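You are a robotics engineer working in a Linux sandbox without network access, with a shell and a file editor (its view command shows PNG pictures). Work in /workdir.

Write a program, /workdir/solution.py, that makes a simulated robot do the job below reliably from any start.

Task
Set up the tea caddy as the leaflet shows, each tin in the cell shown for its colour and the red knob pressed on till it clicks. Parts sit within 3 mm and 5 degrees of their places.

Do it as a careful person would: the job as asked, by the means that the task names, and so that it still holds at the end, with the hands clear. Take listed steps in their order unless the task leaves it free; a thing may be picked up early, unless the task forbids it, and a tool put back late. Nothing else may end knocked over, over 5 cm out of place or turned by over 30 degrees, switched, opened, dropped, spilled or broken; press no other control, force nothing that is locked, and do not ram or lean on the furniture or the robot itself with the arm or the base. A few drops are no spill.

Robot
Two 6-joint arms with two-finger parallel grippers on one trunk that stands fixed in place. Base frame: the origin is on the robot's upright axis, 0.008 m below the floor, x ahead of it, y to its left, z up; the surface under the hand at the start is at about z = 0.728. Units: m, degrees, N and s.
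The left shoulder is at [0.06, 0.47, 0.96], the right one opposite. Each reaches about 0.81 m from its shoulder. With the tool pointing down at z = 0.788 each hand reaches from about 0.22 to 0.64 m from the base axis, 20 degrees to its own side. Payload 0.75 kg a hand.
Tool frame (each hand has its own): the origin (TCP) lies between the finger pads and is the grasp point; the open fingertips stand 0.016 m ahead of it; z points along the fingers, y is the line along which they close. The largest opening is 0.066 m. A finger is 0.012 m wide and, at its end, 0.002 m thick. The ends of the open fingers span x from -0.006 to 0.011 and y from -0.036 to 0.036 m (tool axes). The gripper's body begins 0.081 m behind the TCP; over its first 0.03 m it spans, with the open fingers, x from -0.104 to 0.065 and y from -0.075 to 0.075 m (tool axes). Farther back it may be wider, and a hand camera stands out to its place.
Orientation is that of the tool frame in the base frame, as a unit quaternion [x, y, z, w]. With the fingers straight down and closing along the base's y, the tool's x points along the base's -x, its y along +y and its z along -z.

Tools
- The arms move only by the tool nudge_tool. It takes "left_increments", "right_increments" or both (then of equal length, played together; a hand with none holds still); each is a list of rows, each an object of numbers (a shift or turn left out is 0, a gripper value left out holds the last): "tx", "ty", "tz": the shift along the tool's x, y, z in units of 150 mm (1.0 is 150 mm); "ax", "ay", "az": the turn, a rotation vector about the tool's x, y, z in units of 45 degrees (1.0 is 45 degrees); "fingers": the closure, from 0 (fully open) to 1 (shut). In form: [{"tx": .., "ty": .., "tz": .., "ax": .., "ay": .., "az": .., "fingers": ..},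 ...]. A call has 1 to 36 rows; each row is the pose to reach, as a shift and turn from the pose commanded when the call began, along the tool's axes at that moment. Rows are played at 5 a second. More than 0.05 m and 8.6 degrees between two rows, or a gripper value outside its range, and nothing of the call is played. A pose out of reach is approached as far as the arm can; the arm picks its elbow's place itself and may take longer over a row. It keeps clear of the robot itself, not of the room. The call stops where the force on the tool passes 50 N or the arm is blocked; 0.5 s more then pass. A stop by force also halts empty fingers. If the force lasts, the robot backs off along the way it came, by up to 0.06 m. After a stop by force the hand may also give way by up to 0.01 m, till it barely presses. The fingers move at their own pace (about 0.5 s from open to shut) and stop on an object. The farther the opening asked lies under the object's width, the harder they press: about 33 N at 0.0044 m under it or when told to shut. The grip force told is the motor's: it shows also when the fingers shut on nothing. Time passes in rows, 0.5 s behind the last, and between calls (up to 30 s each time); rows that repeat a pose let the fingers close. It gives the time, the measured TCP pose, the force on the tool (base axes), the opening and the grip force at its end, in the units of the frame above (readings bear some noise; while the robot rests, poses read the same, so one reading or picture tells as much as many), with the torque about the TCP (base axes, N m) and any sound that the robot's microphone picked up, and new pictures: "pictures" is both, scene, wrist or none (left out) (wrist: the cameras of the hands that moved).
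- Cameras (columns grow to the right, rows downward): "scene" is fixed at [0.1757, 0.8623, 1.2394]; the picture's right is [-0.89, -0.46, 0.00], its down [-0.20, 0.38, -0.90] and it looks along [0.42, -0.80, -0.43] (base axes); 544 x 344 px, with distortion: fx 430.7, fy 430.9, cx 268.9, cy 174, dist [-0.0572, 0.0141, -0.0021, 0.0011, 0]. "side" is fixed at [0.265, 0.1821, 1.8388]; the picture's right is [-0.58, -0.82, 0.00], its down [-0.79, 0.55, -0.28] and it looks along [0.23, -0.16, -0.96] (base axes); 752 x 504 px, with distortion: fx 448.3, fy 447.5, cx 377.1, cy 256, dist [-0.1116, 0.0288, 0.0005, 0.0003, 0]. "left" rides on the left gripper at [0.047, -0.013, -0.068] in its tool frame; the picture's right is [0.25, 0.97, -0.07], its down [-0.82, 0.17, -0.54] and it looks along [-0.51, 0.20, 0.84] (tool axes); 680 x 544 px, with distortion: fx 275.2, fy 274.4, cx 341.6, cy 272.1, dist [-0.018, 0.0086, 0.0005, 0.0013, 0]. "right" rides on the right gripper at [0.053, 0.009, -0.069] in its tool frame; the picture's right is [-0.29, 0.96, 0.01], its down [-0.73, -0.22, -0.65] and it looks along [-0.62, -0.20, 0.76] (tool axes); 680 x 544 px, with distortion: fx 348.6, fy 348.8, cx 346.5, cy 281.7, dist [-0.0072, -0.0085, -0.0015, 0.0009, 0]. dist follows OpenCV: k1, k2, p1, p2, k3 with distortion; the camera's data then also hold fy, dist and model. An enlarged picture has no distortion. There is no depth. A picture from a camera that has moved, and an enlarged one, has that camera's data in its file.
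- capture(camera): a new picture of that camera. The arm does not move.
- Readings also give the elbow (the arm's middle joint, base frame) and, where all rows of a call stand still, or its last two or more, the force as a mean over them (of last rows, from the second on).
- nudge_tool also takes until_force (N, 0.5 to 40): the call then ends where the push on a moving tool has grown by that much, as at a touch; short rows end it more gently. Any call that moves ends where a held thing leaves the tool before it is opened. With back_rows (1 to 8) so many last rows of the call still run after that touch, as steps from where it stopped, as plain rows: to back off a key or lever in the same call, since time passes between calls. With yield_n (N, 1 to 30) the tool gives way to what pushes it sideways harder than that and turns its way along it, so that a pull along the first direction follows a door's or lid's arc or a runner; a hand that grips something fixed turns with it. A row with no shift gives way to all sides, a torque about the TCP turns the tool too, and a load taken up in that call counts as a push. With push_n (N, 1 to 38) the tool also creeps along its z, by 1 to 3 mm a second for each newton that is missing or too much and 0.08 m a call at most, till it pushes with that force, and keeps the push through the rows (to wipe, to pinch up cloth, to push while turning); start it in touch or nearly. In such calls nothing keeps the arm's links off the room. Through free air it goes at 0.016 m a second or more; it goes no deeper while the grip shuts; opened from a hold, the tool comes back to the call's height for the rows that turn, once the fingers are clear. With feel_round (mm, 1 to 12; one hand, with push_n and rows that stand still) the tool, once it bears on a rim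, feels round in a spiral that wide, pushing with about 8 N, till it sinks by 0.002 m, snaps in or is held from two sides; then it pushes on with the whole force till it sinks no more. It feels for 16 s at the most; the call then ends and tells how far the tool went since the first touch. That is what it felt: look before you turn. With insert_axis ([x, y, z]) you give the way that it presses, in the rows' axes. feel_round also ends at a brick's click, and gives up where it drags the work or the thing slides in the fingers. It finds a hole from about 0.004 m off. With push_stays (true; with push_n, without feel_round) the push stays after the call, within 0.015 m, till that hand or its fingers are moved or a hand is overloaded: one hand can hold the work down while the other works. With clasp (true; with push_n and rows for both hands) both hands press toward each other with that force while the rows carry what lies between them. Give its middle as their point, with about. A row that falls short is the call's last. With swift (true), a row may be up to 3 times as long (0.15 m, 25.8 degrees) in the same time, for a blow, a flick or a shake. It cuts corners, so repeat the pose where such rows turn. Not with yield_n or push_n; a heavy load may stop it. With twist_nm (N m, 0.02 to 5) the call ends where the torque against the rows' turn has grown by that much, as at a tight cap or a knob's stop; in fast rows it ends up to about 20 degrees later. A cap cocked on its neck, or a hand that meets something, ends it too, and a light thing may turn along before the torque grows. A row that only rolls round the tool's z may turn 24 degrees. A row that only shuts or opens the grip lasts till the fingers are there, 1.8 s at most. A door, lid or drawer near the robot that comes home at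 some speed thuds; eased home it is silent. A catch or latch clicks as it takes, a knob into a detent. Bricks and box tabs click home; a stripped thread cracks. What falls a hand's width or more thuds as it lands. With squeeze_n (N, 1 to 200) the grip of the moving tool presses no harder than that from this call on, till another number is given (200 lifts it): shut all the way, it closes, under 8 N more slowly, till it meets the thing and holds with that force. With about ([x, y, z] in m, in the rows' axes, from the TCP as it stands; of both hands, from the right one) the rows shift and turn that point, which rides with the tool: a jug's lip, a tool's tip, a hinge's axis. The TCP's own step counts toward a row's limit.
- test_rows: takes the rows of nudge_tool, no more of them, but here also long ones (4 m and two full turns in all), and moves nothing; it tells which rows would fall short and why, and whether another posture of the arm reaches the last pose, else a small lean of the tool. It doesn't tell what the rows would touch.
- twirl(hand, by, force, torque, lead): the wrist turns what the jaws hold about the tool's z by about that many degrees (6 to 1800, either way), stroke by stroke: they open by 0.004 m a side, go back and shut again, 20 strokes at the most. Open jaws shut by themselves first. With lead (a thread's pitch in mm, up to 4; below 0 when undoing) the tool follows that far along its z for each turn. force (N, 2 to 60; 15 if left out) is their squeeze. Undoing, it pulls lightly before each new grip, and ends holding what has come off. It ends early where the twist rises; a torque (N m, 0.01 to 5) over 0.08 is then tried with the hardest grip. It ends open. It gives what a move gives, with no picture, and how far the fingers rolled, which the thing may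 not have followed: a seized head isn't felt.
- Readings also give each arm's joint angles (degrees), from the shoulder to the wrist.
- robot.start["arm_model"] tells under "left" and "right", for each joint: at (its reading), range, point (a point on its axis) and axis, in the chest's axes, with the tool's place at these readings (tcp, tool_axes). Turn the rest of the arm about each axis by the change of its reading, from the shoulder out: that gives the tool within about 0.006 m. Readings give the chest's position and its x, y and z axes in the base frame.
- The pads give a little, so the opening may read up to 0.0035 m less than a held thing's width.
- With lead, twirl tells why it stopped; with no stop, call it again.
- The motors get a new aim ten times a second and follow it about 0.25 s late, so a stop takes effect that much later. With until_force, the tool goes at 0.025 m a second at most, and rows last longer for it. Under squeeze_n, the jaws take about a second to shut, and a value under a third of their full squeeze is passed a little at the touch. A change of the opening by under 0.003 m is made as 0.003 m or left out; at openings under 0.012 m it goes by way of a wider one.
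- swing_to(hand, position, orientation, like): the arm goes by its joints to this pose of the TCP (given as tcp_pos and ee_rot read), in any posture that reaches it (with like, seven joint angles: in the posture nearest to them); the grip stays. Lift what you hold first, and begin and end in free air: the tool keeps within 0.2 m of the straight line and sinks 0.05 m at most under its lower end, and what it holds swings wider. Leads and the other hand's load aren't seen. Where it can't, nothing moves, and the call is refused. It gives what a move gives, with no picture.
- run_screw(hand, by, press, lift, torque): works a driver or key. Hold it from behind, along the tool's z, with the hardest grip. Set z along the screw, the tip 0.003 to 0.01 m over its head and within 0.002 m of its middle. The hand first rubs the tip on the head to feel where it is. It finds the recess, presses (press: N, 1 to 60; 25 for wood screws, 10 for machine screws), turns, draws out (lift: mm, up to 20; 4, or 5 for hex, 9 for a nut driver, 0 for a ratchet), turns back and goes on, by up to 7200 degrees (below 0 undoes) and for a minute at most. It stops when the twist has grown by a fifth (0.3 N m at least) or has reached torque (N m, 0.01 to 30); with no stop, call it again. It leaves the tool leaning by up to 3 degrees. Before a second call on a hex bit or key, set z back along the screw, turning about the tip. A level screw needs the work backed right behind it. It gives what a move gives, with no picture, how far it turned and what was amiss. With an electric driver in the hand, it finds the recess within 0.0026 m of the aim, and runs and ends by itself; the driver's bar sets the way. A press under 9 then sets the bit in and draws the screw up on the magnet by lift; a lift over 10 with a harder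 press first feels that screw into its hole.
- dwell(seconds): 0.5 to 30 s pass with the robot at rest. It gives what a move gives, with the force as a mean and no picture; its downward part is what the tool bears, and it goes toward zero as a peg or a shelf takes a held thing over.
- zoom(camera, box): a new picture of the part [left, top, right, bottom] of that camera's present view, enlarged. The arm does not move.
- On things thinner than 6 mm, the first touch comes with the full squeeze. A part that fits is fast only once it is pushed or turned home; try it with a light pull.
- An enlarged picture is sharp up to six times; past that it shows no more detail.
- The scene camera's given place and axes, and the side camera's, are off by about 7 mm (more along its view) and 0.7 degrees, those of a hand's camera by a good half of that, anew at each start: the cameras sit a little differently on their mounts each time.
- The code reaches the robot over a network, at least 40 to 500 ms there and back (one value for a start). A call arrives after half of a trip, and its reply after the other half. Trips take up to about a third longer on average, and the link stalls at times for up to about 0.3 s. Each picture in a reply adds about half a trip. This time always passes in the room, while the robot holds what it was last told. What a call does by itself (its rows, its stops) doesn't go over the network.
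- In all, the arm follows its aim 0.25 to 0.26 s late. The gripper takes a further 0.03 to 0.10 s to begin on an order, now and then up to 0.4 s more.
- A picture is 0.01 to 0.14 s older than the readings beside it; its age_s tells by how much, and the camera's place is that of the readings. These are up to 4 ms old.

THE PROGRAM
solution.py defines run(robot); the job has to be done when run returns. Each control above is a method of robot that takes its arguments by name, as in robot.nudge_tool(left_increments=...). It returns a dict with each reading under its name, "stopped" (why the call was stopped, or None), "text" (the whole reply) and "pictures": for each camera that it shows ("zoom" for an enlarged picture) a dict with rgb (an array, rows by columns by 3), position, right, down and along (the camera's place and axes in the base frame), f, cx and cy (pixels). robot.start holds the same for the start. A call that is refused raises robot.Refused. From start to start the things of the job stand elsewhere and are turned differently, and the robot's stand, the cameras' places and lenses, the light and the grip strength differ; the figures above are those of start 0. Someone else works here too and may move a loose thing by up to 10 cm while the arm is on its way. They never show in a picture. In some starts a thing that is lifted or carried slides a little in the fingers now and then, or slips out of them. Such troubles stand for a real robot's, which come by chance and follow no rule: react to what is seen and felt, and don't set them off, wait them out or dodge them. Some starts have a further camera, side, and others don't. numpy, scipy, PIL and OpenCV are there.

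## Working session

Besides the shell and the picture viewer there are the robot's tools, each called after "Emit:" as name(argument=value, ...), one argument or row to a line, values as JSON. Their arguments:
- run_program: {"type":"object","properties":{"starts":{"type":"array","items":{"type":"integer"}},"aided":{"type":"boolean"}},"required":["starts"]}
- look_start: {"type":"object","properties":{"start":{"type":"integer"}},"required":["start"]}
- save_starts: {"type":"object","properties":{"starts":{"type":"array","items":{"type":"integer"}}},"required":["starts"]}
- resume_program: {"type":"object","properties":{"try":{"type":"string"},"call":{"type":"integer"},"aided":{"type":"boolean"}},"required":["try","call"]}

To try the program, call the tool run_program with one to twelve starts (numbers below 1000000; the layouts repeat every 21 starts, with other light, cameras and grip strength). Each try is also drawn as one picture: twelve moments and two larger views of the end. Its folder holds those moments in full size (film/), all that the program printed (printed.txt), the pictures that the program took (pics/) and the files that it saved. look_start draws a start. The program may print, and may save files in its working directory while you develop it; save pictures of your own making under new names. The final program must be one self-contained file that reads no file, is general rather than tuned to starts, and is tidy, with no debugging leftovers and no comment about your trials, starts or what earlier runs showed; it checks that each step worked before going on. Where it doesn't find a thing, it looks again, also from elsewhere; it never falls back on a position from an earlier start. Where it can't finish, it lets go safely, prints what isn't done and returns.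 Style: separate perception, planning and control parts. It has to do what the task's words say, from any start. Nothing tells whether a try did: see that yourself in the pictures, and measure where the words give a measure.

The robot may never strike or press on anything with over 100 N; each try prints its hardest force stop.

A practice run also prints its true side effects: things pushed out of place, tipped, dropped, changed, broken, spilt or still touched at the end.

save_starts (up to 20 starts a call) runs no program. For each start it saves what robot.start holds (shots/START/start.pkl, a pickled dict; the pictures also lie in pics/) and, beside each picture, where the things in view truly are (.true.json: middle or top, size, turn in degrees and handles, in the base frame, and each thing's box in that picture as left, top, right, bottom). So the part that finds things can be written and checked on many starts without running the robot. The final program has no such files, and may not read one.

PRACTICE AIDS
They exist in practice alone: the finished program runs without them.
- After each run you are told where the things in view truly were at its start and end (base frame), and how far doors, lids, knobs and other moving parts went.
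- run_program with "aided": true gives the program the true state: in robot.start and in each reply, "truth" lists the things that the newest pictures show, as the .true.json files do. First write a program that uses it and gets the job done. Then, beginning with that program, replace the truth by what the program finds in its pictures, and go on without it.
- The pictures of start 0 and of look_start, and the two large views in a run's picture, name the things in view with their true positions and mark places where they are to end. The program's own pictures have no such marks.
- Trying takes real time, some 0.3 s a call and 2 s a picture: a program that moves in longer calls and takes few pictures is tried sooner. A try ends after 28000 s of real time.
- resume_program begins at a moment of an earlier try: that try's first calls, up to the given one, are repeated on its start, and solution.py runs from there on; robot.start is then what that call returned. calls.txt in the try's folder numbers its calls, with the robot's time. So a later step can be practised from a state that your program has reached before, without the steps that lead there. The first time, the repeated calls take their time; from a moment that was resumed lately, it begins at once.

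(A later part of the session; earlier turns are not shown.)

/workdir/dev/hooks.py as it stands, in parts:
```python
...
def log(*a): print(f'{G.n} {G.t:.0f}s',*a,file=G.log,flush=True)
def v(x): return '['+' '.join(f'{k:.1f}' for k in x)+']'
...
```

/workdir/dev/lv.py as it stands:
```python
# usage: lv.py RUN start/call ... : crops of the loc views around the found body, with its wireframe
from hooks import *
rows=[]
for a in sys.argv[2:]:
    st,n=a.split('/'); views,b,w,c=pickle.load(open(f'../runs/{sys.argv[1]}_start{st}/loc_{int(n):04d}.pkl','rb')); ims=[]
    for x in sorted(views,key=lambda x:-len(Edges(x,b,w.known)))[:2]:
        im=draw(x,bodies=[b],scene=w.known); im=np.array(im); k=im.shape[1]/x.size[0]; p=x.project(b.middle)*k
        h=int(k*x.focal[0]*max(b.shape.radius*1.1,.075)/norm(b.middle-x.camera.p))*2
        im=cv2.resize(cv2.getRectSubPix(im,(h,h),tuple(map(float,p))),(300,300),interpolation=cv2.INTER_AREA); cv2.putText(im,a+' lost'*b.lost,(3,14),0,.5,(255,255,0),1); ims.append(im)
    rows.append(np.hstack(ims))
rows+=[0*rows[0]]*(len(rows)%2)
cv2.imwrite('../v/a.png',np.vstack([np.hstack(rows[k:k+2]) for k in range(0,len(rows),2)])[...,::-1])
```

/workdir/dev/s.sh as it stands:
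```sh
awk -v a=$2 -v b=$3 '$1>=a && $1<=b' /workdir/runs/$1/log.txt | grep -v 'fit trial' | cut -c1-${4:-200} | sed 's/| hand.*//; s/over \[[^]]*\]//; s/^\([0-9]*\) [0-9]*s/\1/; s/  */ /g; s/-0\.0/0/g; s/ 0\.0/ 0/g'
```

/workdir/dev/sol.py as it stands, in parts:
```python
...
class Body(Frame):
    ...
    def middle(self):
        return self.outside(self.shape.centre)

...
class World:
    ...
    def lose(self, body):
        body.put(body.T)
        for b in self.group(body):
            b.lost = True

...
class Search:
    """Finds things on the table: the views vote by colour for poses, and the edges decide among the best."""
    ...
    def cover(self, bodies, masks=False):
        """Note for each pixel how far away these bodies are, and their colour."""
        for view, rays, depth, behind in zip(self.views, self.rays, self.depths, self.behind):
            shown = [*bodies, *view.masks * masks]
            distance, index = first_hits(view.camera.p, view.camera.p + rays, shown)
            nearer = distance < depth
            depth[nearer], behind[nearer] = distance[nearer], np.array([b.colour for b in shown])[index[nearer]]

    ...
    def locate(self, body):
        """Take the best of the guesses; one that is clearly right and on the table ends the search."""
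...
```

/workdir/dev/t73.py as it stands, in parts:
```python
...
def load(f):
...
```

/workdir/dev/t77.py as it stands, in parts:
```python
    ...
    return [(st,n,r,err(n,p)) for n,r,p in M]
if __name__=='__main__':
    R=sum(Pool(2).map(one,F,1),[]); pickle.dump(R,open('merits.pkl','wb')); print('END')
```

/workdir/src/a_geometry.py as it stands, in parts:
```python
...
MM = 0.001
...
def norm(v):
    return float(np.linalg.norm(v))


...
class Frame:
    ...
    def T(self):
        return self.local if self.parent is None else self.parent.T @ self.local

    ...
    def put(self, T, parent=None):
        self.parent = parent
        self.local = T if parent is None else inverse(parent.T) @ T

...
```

View /workdir/v/a.png

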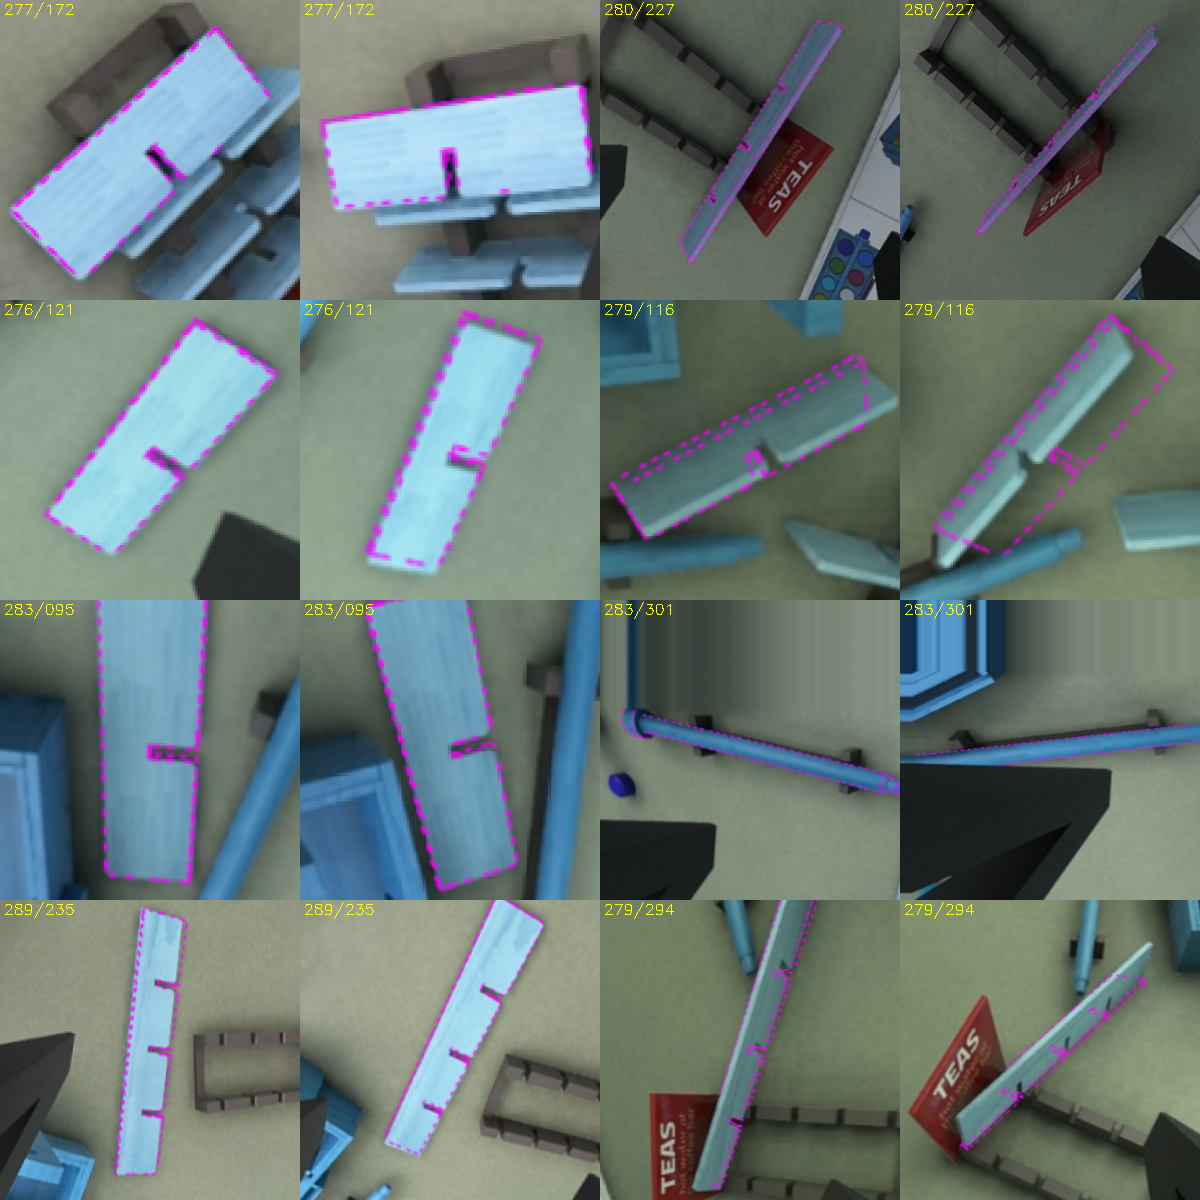

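```bash
cd /workdir && sed -i "s/2)\])\[...,::-1\])/2)]))/" dev/lv.py; bash dev/s.sh 042_start289 235 252 130 | grep -v "WATCH\|travel\|RE[CV]" | head -24; grep "found\|TAKE\|TESTDROP" runs/042_start281/log.txt | awk '$1>430' | cut -c1-75 | sed 's/ [0-9]*s / /; s/TAKE right/T/; s/ tin//' | tr '\n' ';' | cut -c1-1300; echo; cat dev/t77.out; cd dev; python3 lv.py 042 279/473 279/482 279/496 279/514 283/430 281/$(ls ../runs/042_start281/loc*jpg | sed 's/.*loc_0//;s/.jpg//' | awk '$1>669' | head -1)
```

```text
235 gone [] of 3
235 found long divider [406.1 260.7 722.3] [80.8 -59.0 -56.3]
235 SLOT_IN long divider
237 fit size_up | long divider 134 0.72 [1.1 1.6 0.3 0 -0.2 1.3] 
238 . settle l 2 [373.4 289.4 782.9] w 57.0 F [1.9 -2.5 -1.7]
238 settle 1 [-1.3 -0.7 -0.3] [0.0 0.5 0.1]
239 . settle l 10 [372.1 292.0 734.4] w 57.9 F [-8.8 4.9 14.5]
240 . settle l 2 [372.2 292.0 734.4] w 58.1 F [-8.2 4.3 15.9]
241 . settle l 2 [372.2 292.1 734.3] w 58.1 F [-9.1 5.4 18.1]
242 . settle l 2 [372.3 292.1 734.3] w 58.1 F [-10.1 6.1 23.1]
243 . settle l 2 [372.3 292.1 734.3] w 58.1 F [-10.1 6.4 22.3]
244 . settle l 2 [372.3 292.1 734.3] w 58.3 F [-10.7 5.4 25.8]
244 settle 6 [-2.4 2.0 1.1] [0.4 0.6 0.3]
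245 fit reach_for | long divider 178 0.77 [0.1 0.7 -0.1 0 0 0.1] 
246 . settle l 2 [372.0 292.1 735.0] w 58.5 F [-13.7 8.8 33.1]
247 . settle l 2 [372.2 292.2 734.8] w 58.7 F [-17.6 10.7 37.2]
248 . settle l 2 [372.3 292.2 734.8] w 58.7 F [-17.9 10.4 40.2]
249 . settle l 2 [372.4 292.2 734.8] w 59.0 F [-19.8 12.5 42.9]
250 !! ['stops so far: 1, the hardest at 50 N', 'stopped in row 2 (left hand): the force on the tool passed its limit at 50 N
251 !! ['stops so far: 1, the hardest at 50 N'] [0.3729, 0.2937, 0.7346] [0.3456, -0.3252, 1.0517]
252 !! ['stops so far: 1, the hardest at 50 N'] [0.3729, 0.2937, 0.7346] [0.3456, -0.3252, 1.0517]
252 PRINT 252 Trouble: stopped in row 2 (left hand): the force on the tool passed its limit at 50 N (the play<follow<settle<r
438 T purple;452   found purple [720.3 -230.4 732.3] [-90.7 52.6 90.4];461 T black;482 T red;484 TESTDROP ['red', 'withdraw', 0.95] [630.2 -180.2 788.1];493   found red [634.5 -177.9 708.9] [0.0 -0.0 0.0];499 T red;510   found red [631.8 -172.0 708.2] [0.0 -0.0 0.0];516 T red;537 T white;540 TESTDROP ['white', 'travel', 0.34] [549.8 -281.1 881.6];551   found white [554.6 -273.2 708.4] [0.0 -0.0 0.0];557 T white;572   found white [483.4 -500.6 708.3] [0.0 -0.0 0.0];577 T knob;580 TESTDROP ['knob', 'travel', 0.16] [547.9 -157.9 845.2];591   found knob [512.1 -241.8 708.2] [-0.0 0.0 0.0];596 T knob;616 T green;641 T green;665 T green;678   found green [517.3 -408.3 731.1] [62.4 73.8 -62.0];686 T green;711 T green;732   found green [543.0 -403.8 709.4] [-0.0 0.0 0.0];737 T green;757 T green;780 T green;801 T green;821 T green;848 T green;868 T green;888 T green;906 T green;924 T green;
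```

View /workdir/v/a.png

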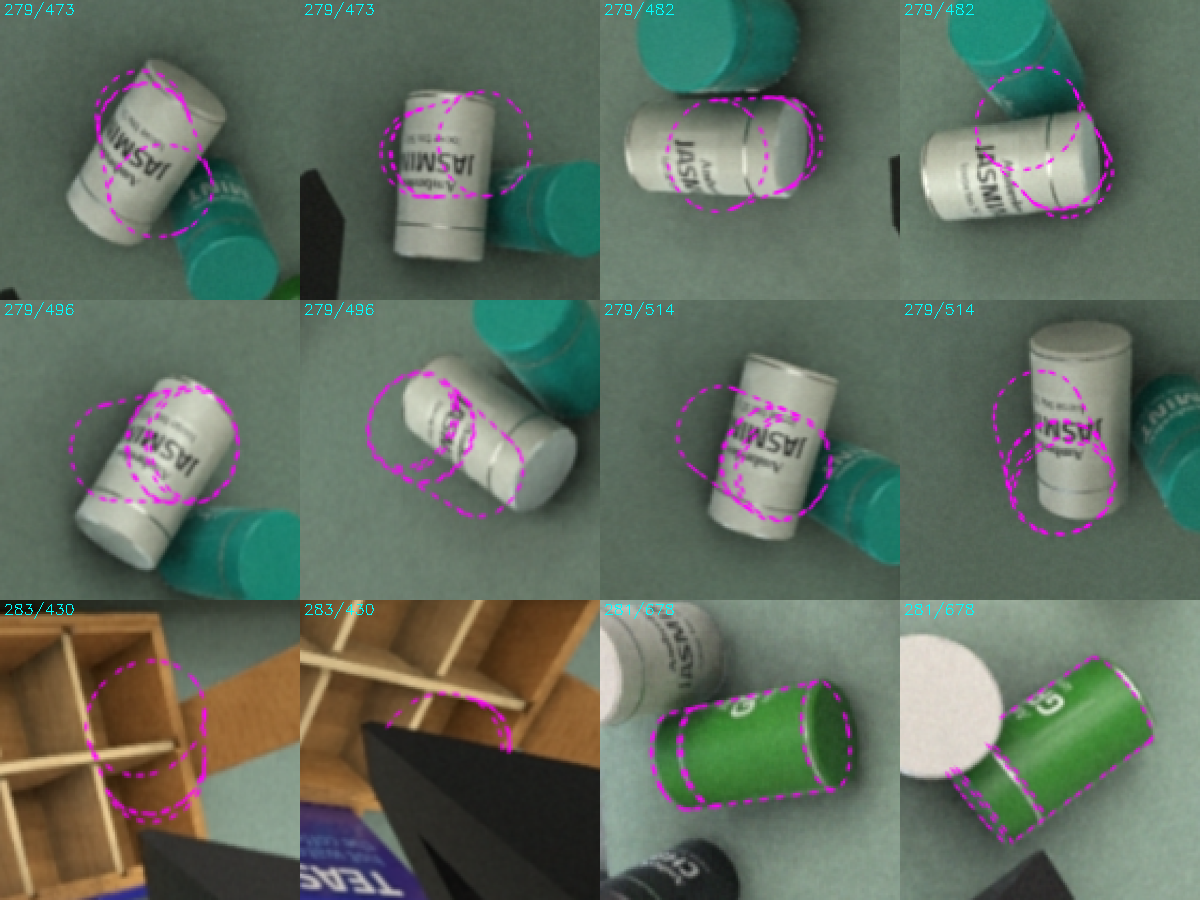

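```bash
cd /workdir/dev && python3 - <<'E'
import glob,re,numpy as np
F=[]
for f in glob.glob('../runs/03[59]_*/log.txt')+glob.glob('../runs/04[12]_*/log.txt'):
    for l in open(f):
        if '. settle' in l:
            x=np.array(l.split('F [')[1].strip()[:-1].split(),float); F.append((np.linalg.norm(x),x[2],f[8:20],int(l.split()[0])))
A=np.array([f[:2] for f in F]); print(len(A),np.percentile(A,[50,90,99,99.7],axis=0).round(1).T)
from collections import Counter
print(Counter((f[2][-3:],f[3]//30*30) for f in F if f[1]>10).most_common(12)); print(Counter((f[2][-3:],f[3]//30*30) for f in F if f[0]>20).most_common(12))
E
cat > t78.py <<'E'
from hooks import *
_m=Search.merit; M=[]
def mm(s,b,T,sp):
    r=_m(s,b,T,sp); M.append((r,b.T[2,2])); return r
Search.merit=mm
def test(f,reach=.17):
    views,b,w,c=pickle.load(open(f,'rb')); M.clear(); old=b.middle,b.T; b.put(c); spot=np.r_[b.middle[:2],w.table]; w.lose(b); t0=time.time()
    for reach in (.17,.3,.5):
        S=Search(views,w,spot,(reach,reach)); S.cover(w.known); Search.locate.__wrapped__(S,b) if hasattr(Search.locate,'__wrapped__') else S.locate(b)
        if not b.lost: break
    return '%s %s %s z%.1f m%.2f d%.0f %.0fs'%(f.split('start')[1].replace('loc_','')[:-4],b.name[:6],'LOST' if b.lost else v((b.middle-w.table*Z)/MM),b.T[2,2],max(M)[0],norm(b.middle-old[0])/MM,time.time()-t0),b,old,max(M)[0]
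if __name__=='__main__':
  for a in sys.argv[2:]:
    st,n=a.split('/'); print(test(f'../runs/{sys.argv[1]}_start{st}/loc_{int(n):04d}.pkl')[0],' '.join('%d'%(100*r) for r,z in M[:24]))
E
python3 t78.py 042 279/473 279/482 279/496 279/514 283/430 279/116; cat t77.out; bash s.sh 042_start279 473 487 130 2>/dev/null | grep "gone\|fit\|found" || (cd ..; bash dev/s.sh 042_start279 473 487 130| grep "gone\|fit\|found")
```

```text
279/0473 white  [469.1 -366.5 42.3] z1.0 m0.71 d18 0s 70 57
279/0482 white  [494.4 -376.3 41.8] z-1.0 m0.77 d0 1s 0 0 0 76
279/0496 white  [463.4 -366.2 42.2] z1.0 m0.68 d0 1s 68 44
279/0514 white  [461.9 -367.0 42.1] z1.0 m0.74 d0 0s 73 46
283/0430 orange [509.5 -24.2 43.0] z1.0 m1.07 d255 4s 0 0 0 0 0 0 0 0 0 0 0 0 0 0 0 0 0 0 19 0 0 0 0 0
279/0116 short  [414.2 197.8 3.6] z-0.3 m0.87 d0 1s 0 86
473 gone [] of 4
473 found white tin [465.8 -348.8 815.1] [180.0 0 0]
482 gone ['white tin'] of 4
482 found white tin [494.4 -376.3 814.5] [180.0 0 0]
484 fit size_up | white tin 9 0.16 [-0.1 -0.7 2.9 0.1 -0.2 0] 
484 fit size_up | white tin 37 0.50 [9.8 -6.5 13.5 2.2 5.7 0] Traceback (most recent call last):
  File "<stdin>", line 6, in <module>
IndexError: list index out of range
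```

```bash
cd /workdir && cat dev/t77.out; ls dev/merits.pkl; wc -l src/*.py
```

```text
   115 src/a_geometry.py
   174 src/b_shapes.py
    72 src/c_parts.py
   104 src/d_kinematics.py
    90 src/d_world.py
   245 src/e_vision.py
   369 src/f_finding.py
    97 src/g_calibration.py
   118 src/g_tracking.py
   539 src/h_planning.py
   207 src/i_control.py
   291 src/j_skills.py
   507 src/k_job.py
  2928 total
```

```bash
cd /workdir && cat src/a_geometry.py src/b_shapes.py src/c_parts.py
```

```text
import contextlib
import itertools
import os
from collections import Counter
from functools import cache, partial

os.environ.setdefault("OPENBLAS_NUM_THREADS", "1")

import cv2
import numpy as np
from scipy.ndimage import gaussian_filter
from scipy.optimize import least_squares, linear_sum_assignment
from scipy.spatial import ConvexHull
from scipy.spatial.transform import Rotation

cv2.setNumThreads(1)

MM = 0.001
DEG = np.pi / 180
TABLE_GUESS = 0.725   # only where the search begins; the height is measured
X, Y, Z = np.eye(3)


class Trouble(Exception):
    """A step could not be done or could not be confirmed."""


# =============================================================================
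# Geometry
# =============================================================================

def norm(v):
    return float(np.linalg.norm(v))


def unit(v):
    return v / (np.linalg.norm(v, axis=-1, keepdims=True) + 1e-12)


def turn(rotvec):
    return cv2.Rodrigues(np.asarray(rotvec, float))[0]


def rotvec(R):
    return Rotation.from_matrix(R).as_rotvec()


def pose(R=np.eye(3), p=(0, 0, 0)):
    T = np.eye(4)
    T[:3, :3], T[:3, 3] = R, p
    return T


def shift(p):
    return pose(p=p)


def inverse(T):
    return pose(T[:3, :3].T, -T[:3, :3].T @ T[:3, 3])


def apply(T, points):
    return np.asarray(points) @ T[:3, :3].T + T[:3, 3]


def twist(xi):
    """The pose for a shift xi[:3] and a turn xi[3:]."""
    return pose(turn(xi[3:]), xi[:3])


def difference(A, B):
    """Shift and turn that lead from A to B, in A's axes."""
    D = inverse(A) @ B
    return np.r_[D[:3, 3], rotvec(D[:3, :3])]


def between(A, B, share):
    return A @ twist(share * difference(A, B))


def steps_between(A, B, step):
    """Poses on the straight way from A to B, at most a step and four degrees apart."""
    way = difference(A, B)
    count = int(max(norm(way[:3]) / step, norm(way[3:]) / (4 * DEG))) + 1
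    return [between(A, B, k / count) for k in range(1, count + 1)]


def yaw_of(T):
    return float(np.arctan2(T[1, 0], T[0, 0]))


def wrap(angle):
    return (angle + np.pi) % (2 * np.pi) - np.pi


class Frame:
    """A pose that rides on a parent frame, or stands in the base frame."""

    def __init__(self, local, parent=None):
        self.local, self.parent = local, parent

    @property
    def T(self):
        return self.local if self.parent is None else self.parent.T @ self.local

    @property
    def p(self):
        return self.T[:3, 3]

    def put(self, T, parent=None):
        self.parent = parent
        self.local = T if parent is None else inverse(parent.T) @ T

    def rides_on(self, other):
        return self is other or (self.parent is not None and self.parent.rides_on(other))


# =============================================================================
# Shapes of the parts (mm, at nominal size; the common scale is measured)
# =============================================================================

# Colours as log(R/G), log(G/B).
CHROMA = {
    "table": (-0.10, 0.02), "grey": (0.0, 0.0), "oak": (0.40, 0.62), "birch": (0.16, 0.32), "blue": (0.0, -1.30),
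    "red": (1.25, 0.15), "orange": (0.72, 0.95), "yellow": (0.17, 1.45), "green": (-0.75, 0.80),
    "teal": (-1.05, -0.05), "purple": (0.62, -1.0), "white": (0.02, 0.03), "black": (0.0, -0.05),
}
DARK_COLOURS = ("grey", "black")
TIN_COLOURS = ("red", "orange", "yellow", "green", "teal", "purple", "white", "black")


def hull_planes(points):
    return np.unique(np.round(ConvexHull(points).equations, 7), axis=0)


def corners(lo, hi):
    return np.array(list(itertools.product(*zip(lo, hi))), float)


def skin_points(vertices, spacing=12 * MM):
    """Points along the edges and face diagonals of a convex solid, with its corners."""
    pairs = {tuple(sorted(pair)) for face in ConvexHull(vertices).simplices for pair in itertools.combinations(face, 2)}
    points = np.vstack([np.linspace(vertices[a], vertices[b], int(2 * norm(vertices[a] - vertices[b]) / spacing) + 2)
                        for a, b in pairs])
    points = points[np.argsort(-np.linalg.norm((points - vertices.mean(0)) / np.ptp(vertices, axis=0), axis=1))]
    return np.vstack([vertices, points[np.unique(points // spacing, axis=0, return_index=True)[1]]])


class Shape:
    """Convex solids for occlusion and clearance, and edge samples for fitting.

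    An edge sample is a point, the edge's direction there and a direction out of the material.
    """

    def __init__(self, solids, lines=()):
        self.solids = [np.asarray(s, float) * MM for s in solids]
        planes = [hull_planes(s) for s in self.solids]
        most = max(map(len, planes))
        self.planes = np.array([np.resize(p, (most, 4)) for p in planes], np.float32).transpose(1, 0, 2)
        self.vertices = np.vstack(self.solids)
        self.centre = (self.vertices.min(0) + self.vertices.max(0)) / 2
        self.radius = np.linalg.norm(self.vertices - self.centre, axis=1).max()
        self.skin = np.vstack([skin_points(s) for s in self.solids])
        first, samples = self.solids[0], []
        for a, b in lines:
            faces = planes[0][np.abs(planes[0] @ np.r_[(first[a] + first[b]) / 2, 1]) < 1e-6]
            samples += [(p, unit(first[b] - first[a]), unit(faces[:, :3].sum(0)))
                        for p in np.linspace(first[a], first[b], int(norm(first[b] - first[a]) / MM) + 2)[1:-1]]
        self.edges, self.paint = np.reshape(samples, (-1, 3, 3)), np.zeros((0, 3, 3))

    def edge_samples(self, eye):
        return self.edges

    def distance(self, points):
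        """A lower bound of each point's distance from the shape; below 0 inside."""
        return (self.planes[..., :3] @ points.T.astype(np.float32) + self.planes[..., 3:]).max(0).min(0)

    def hit(self, eye, rays):
        """How far along each ray the shape is first met (inf if never)."""
        slope = self.planes[..., :3] @ rays.T.astype(np.float32)
        slope[slope == 0] = 1e-12
        t = -(self.planes[..., :3] @ eye.astype(np.float32) + self.planes[..., 3])[..., None] / slope
        enter = np.where(slope < 0, t, 0).max(0)
        leave = np.where(slope > 0, t, np.inf).min(0)
        return np.where(enter < leave, enter, np.inf).min(0)


class Blocks(Shape):
    """A union of boxes, each given as (x0, x1, y0, y1, z0, z1)."""

    def __init__(self, boxes, spacing=3.0):
        boxes = [(np.minimum(b[0::2], b[1::2]), np.maximum(b[0::2], b[1::2])) for b in boxes]
        super().__init__([corners(lo, hi) for lo, hi in boxes])
        samples = []
        for (lo, hi), a, su, sv in itertools.product(boxes, range(3), (-1, 1), (-1, 1)):
            along, u, v = np.eye(3)[a], su * np.eye(3)[a - 1], sv * np.eye(3)[a - 2]
            half = (hi - lo) / 2
            count = max(1, int((2 * half[a] - 3) / spacing))
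            steps = (np.arange(count) - (count - 1) / 2) * spacing
            points = ((lo + hi) / 2 + half * (u + v) + np.outer(steps, along)) * MM
            free = np.all([self.distance(points + 0.1 * MM * d) > 0 for d in (u + v, u - v, v - u)], axis=0)
            samples += [(p, along, unit(u + v)) for p in points[free]]
        self.edges = np.array(samples)

    def add_hole(self, centre, radius):
        """Add the rim of a hole that runs along x."""
        angle = np.linspace(0, 2 * np.pi, 24, endpoint=False)[:, None]
        radial = np.cos(angle) * Y + np.sin(angle) * Z
        rim = (np.asarray(centre) + radius * radial) * MM
        face = X if self.distance(rim[:1] + 0.1 * MM * X)[0] > 0 else -X
        self.edges = np.vstack([self.edges, np.stack([rim, np.cross(X, radial), unit(face - radial)], 1)])


class Turned(Shape):
    """A body of revolution about z; each section is a convex profile of (radius, z) points."""

    def __init__(self, sections, spacing=3.0):
        angle = np.linspace(0, 2 * np.pi, 16, endpoint=False)
        super().__init__([[(r * np.cos(a), r * np.sin(a), z) for r, z in s for a in angle] for s in sections])
        self.sections, self.spacing = [np.array(s) * MM for s in sections], spacing * MM

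    def add_band(self, radius, low, high):
        """Add the two borders of a bright band."""
        angle = np.linspace(0, 2 * np.pi, 48, endpoint=False)[:, None]
        radial = np.cos(angle) * X + np.sin(angle) * Y
        self.paint = np.vstack([np.stack([(radius * radial + z * Z) * MM, np.cross(Z, radial), 0 * radial + toward], 1)
                                for z, toward in ((low, Z), (high, -Z))])

    def add_bore(self, radius):
        """Add the rim of a bore in the underside."""
        angle = np.linspace(0, 2 * np.pi, 24, endpoint=False)[:, None]
        radial = np.cos(angle) * X + np.sin(angle) * Y
        self.edges = np.stack([radius * MM * radial, np.cross(Z, radial), unit(-Z - radial)], 1)

    def edge_samples(self, eye):
        samples = [self.edges]
        for profile in self.sections:
            steps = np.diff(np.vstack([(0, profile[0, 1]), profile, (0, profile[-1, 1])]), axis=0)
            normals = unit(np.c_[steps[:, 1], -steps[:, 0]])
            for k, (r, z) in enumerate(profile):
                angle = np.linspace(0, 2 * np.pi, int(2 * np.pi * r / self.spacing) + 6, endpoint=False)[:, None]
                radial = np.cos(angle) * X + np.sin(angle) * Y
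                points = r * radial + z * Z
                below, above = (n[0] * radial + n[1] * Z for n in normals[k:k + 2])
                seen = (((eye - points) * below).sum(1) > 0) | (((eye - points) * above).sum(1) > 0)
                samples.append(np.stack([points, np.cross(Z, radial), unit(below + above)], 1)[seen])
            for (r, z0), (r1, z1) in zip(profile, profile[1:]):
                if r == r1 and norm(eye[:2]) > 1.02 * r:
                    for side in (-1, 1):
                        out = turn(Z * (np.arctan2(eye[1], eye[0]) + side * np.arccos(r / norm(eye[:2])))) @ X
                        heights = np.arange(z0 + self.spacing / 2, z1, self.spacing)
                        samples.append(np.reshape([(r * out + z * Z, Z, out) for z in heights], (-1, 3, 3)))
        return np.vstack(samples)


class Body(Frame):
    def __init__(self, name, shape, colour, local, scale=1.0, parent=None):
        super().__init__(local, parent)
        self.name, self.shape, self.colour, self.scale = name, shape, colour, scale
        self.lost = False

    @property
    def upright(self):
        return self.T[2, 2] > 0.9

    @property
    def middle(self):
        return self.outside(self.shape.centre)

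    def flipped(self, T):
        """The pose T with the body turned upside down about its middle."""
        middle = shift(self.shape.centre * self.scale)
        return T @ middle @ pose(turn(X * np.pi)) @ inverse(middle)

    def copy_at(self, local, parent=None):
        return Body(self.name, self.shape, self.colour, local, self.scale, parent)

    def at(self, x, y, z):
        """The point with these nominal coordinates (mm), in the base frame."""
        return apply(self.T, np.array([x, y, z]) * MM * self.scale)

    def outside(self, points):
        return apply(self.T, np.asarray(points) * self.scale)

    def inside(self, points):
        return apply(inverse(self.T), points) / self.scale

    def distance(self, points):
        return self.shape.distance(self.inside(points)) * self.scale


# The caddy's x runs to the robot's right and its y to the back. Plates stand on their x axis.
LENGTH, WIDTH, RIM, FLOOR, POST, POST_TOP, HOLE = 137.9, 72.8, 55.0, 7.8, 10.0, 156.8, 135.1
PITCH, POCKET, POCKET_FLOOR = 65.0, 76.0, 30.0
PLATE, DIVIDER_HEIGHT, CARD_HEIGHT, SLOT_PITCH, SLOT_FLOOR = 5.0, 44.0, 115.0, 40.0, 8.0
TIN_RADIUS, TIN_HEIGHT = 23.8, 85.0
ROD_LENGTH, ROD_RADIUS, ROD_HEAD, ROD_STUB, ROD_AXIS = 329.0, 8.0, 20.0, 12.0, 25.0
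KNOB_RADIUS, KNOB_HEIGHT = 14.0, 21.8


def caddy_shape(wall=5.9, liner=10.2, groove=3.25):
    boxes = [(-LENGTH, LENGTH, -WIDTH, WIDTH, 0, FLOOR), (-58, 58, 79.2, 84.7, POCKET_FLOOR, RIM),
             (-58, 58, WIDTH, 84.7, POCKET_FLOOR - 5, POCKET_FLOOR)]
    ribs = [-LENGTH + wall - groove, -PITCH, 0, PITCH, LENGTH - wall + groove]
    for s in (-1, 1):
        boxes += [(-LENGTH, LENGTH, s * (WIDTH - wall), s * WIDTH, FLOOR, RIM),
                  (s * (LENGTH - wall), s * LENGTH, wall - WIDTH, WIDTH - wall, FLOOR, RIM),
                  (s * LENGTH, s * (LENGTH + POST), -21.9, 21.9, 0, POST_TOP),
                  (s * 51, s * 58, WIDTH, 79.2, POCKET_FLOOR, RIM)]
        boxes += [(a + groove, b - groove, s * (WIDTH - liner), s * (WIDTH - wall), FLOOR, RIM)
                  for a, b in zip(ribs, ribs[1:])]
        boxes += [(s * (LENGTH - liner), s * (LENGTH - wall), t * groove, t * (WIDTH - liner), FLOOR, RIM)
                  for t in (-1, 1)]
    shape = Blocks(boxes)
    for x in (-LENGTH - POST, -LENGTH, LENGTH, LENGTH + POST):
        shape.add_hole((x, 0, HOLE), 8.6)
    return shape


def plate_shape(length, height, notches=(), notch_z=(0, 0)):
    t, ends = PLATE / 2, [-length / 2 - 3, *notches, length / 2 + 3]
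    whole = (notch_z[1], height) if notch_z[0] == 0 else (0, notch_z[0])
    teeth = [(a + 3, b - 3, -t, t, *notch_z) for a, b in zip(ends, ends[1:]) if notches]
    return Blocks([(-length / 2, length / 2, -t, t, *whole)] + teeth)


CADDY = caddy_shape()
SHORT = plate_shape(131.5, DIVIDER_HEIGHT, [0], (22, DIVIDER_HEIGHT))
LONG = plate_shape(261.5, DIVIDER_HEIGHT, [-PITCH, 0, PITCH], (0, 22))
CARD = plate_shape(100, CARD_HEIGHT)
RACK = Blocks([(s * 29, s * 41, max(y + 3, -100), min(y + 37, 100), SLOT_FLOOR, 28) for s in (-1, 1) for y in range(-120, 81, 40)]
              + [(s * 29, s * 41, -100, 100, 0, SLOT_FLOOR) for s in (-1, 1)]
              + [(-29, 29, s * 88.5, s * 100, 0, SLOT_FLOOR) for s in (-1, 1)])
REST = Blocks([(s * 85, s * 97, -18, 18, 0, 16) for s in (-1, 1)] + [(-85, 85, -6, 6, 0, 5)]
              + [(s * 85, s * 97, t * 9, t * 18, 16, 24) for s in (-1, 1) for t in (-1, 1)])
TIN = Turned([[(TIN_RADIUS, 2.5), (TIN_RADIUS, TIN_HEIGHT - 1.5), (TIN_RADIUS - 1.5, TIN_HEIGHT)]])
TIN.add_band(TIN_RADIUS + 0.2, 65.7, 67.5)
ROD = Turned([[(10, 0), (14, 4), (14, ROD_HEAD)],
              [(ROD_RADIUS, ROD_HEAD), (ROD_RADIUS, ROD_LENGTH - ROD_STUB - 3), (6, ROD_LENGTH - ROD_STUB)],
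              [(5.5, ROD_LENGTH - ROD_STUB), (5.5, ROD_LENGTH - 1.5), (4.2, ROD_LENGTH)]])
KNOB = Turned([[(KNOB_RADIUS, 0), (KNOB_RADIUS, KNOB_HEIGHT - 4), (10, KNOB_HEIGHT)]], spacing=2.0)
KNOB.add_bore(6)

# The gripper in tool axes; a finger's y counts outward from its pad.
PINCH = np.array([3.3, 0, 14]) * MM
FINGER_END = np.array([(-1.8, 0.2, 16.2), (8.4, 0.2, 16.2), (8.4, 1.9, 16.2), (-1.8, 1.9, 16.2),
                       (-14, 3.3, -24), (20.7, 3.3, -24), (17, 18.4, -24), (-10.4, 18.4, -24)])
FINGER_ROOT = np.array([(-22, 5, -44), (27, 5, -44), (24, 26, -44), (-18, 26, -44),
                        (-20, 5, -75), (25, 5, -75), (23, 26, -75), (-16, 26, -75)])
FINGERS = [Shape([FINGER_END * (1, s, 1), np.vstack([FINGER_END[4:], FINGER_ROOT]) * (1, s, 1)],
                 lines=[(0, 1), (1, 2), (2, 3), (3, 0), (0, 4), (1, 5), (2, 6), (3, 7)]) for s in (-1, 1)]
LINKS = [Blocks([(-32, 32, -45, 45, 0, 330)], 50), Blocks([(-25, 25, -45, 45, 0, 315)], 50)]
OPENING = 66 * MM
TRUNK = Blocks([(-100, 175, -600, 600, 700, 845), (-100, 60, -70, 70, 835, 1600)]
               + [(-40, 150, s * 380, s * 560, 835, 1000) for s in (-1, 1)], 500)


def palm_shape(lens):
    x, y, z = lens / MM
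    return Blocks([(-24, 30, -75, 75, -99, -75), (-28, 28, -30, 30, -215, -99), (-108, -28, -23, 23, -140, -98),
                   (30, x + 20, y - 15, y + 15, z - 22, z + 6)], 500)
```

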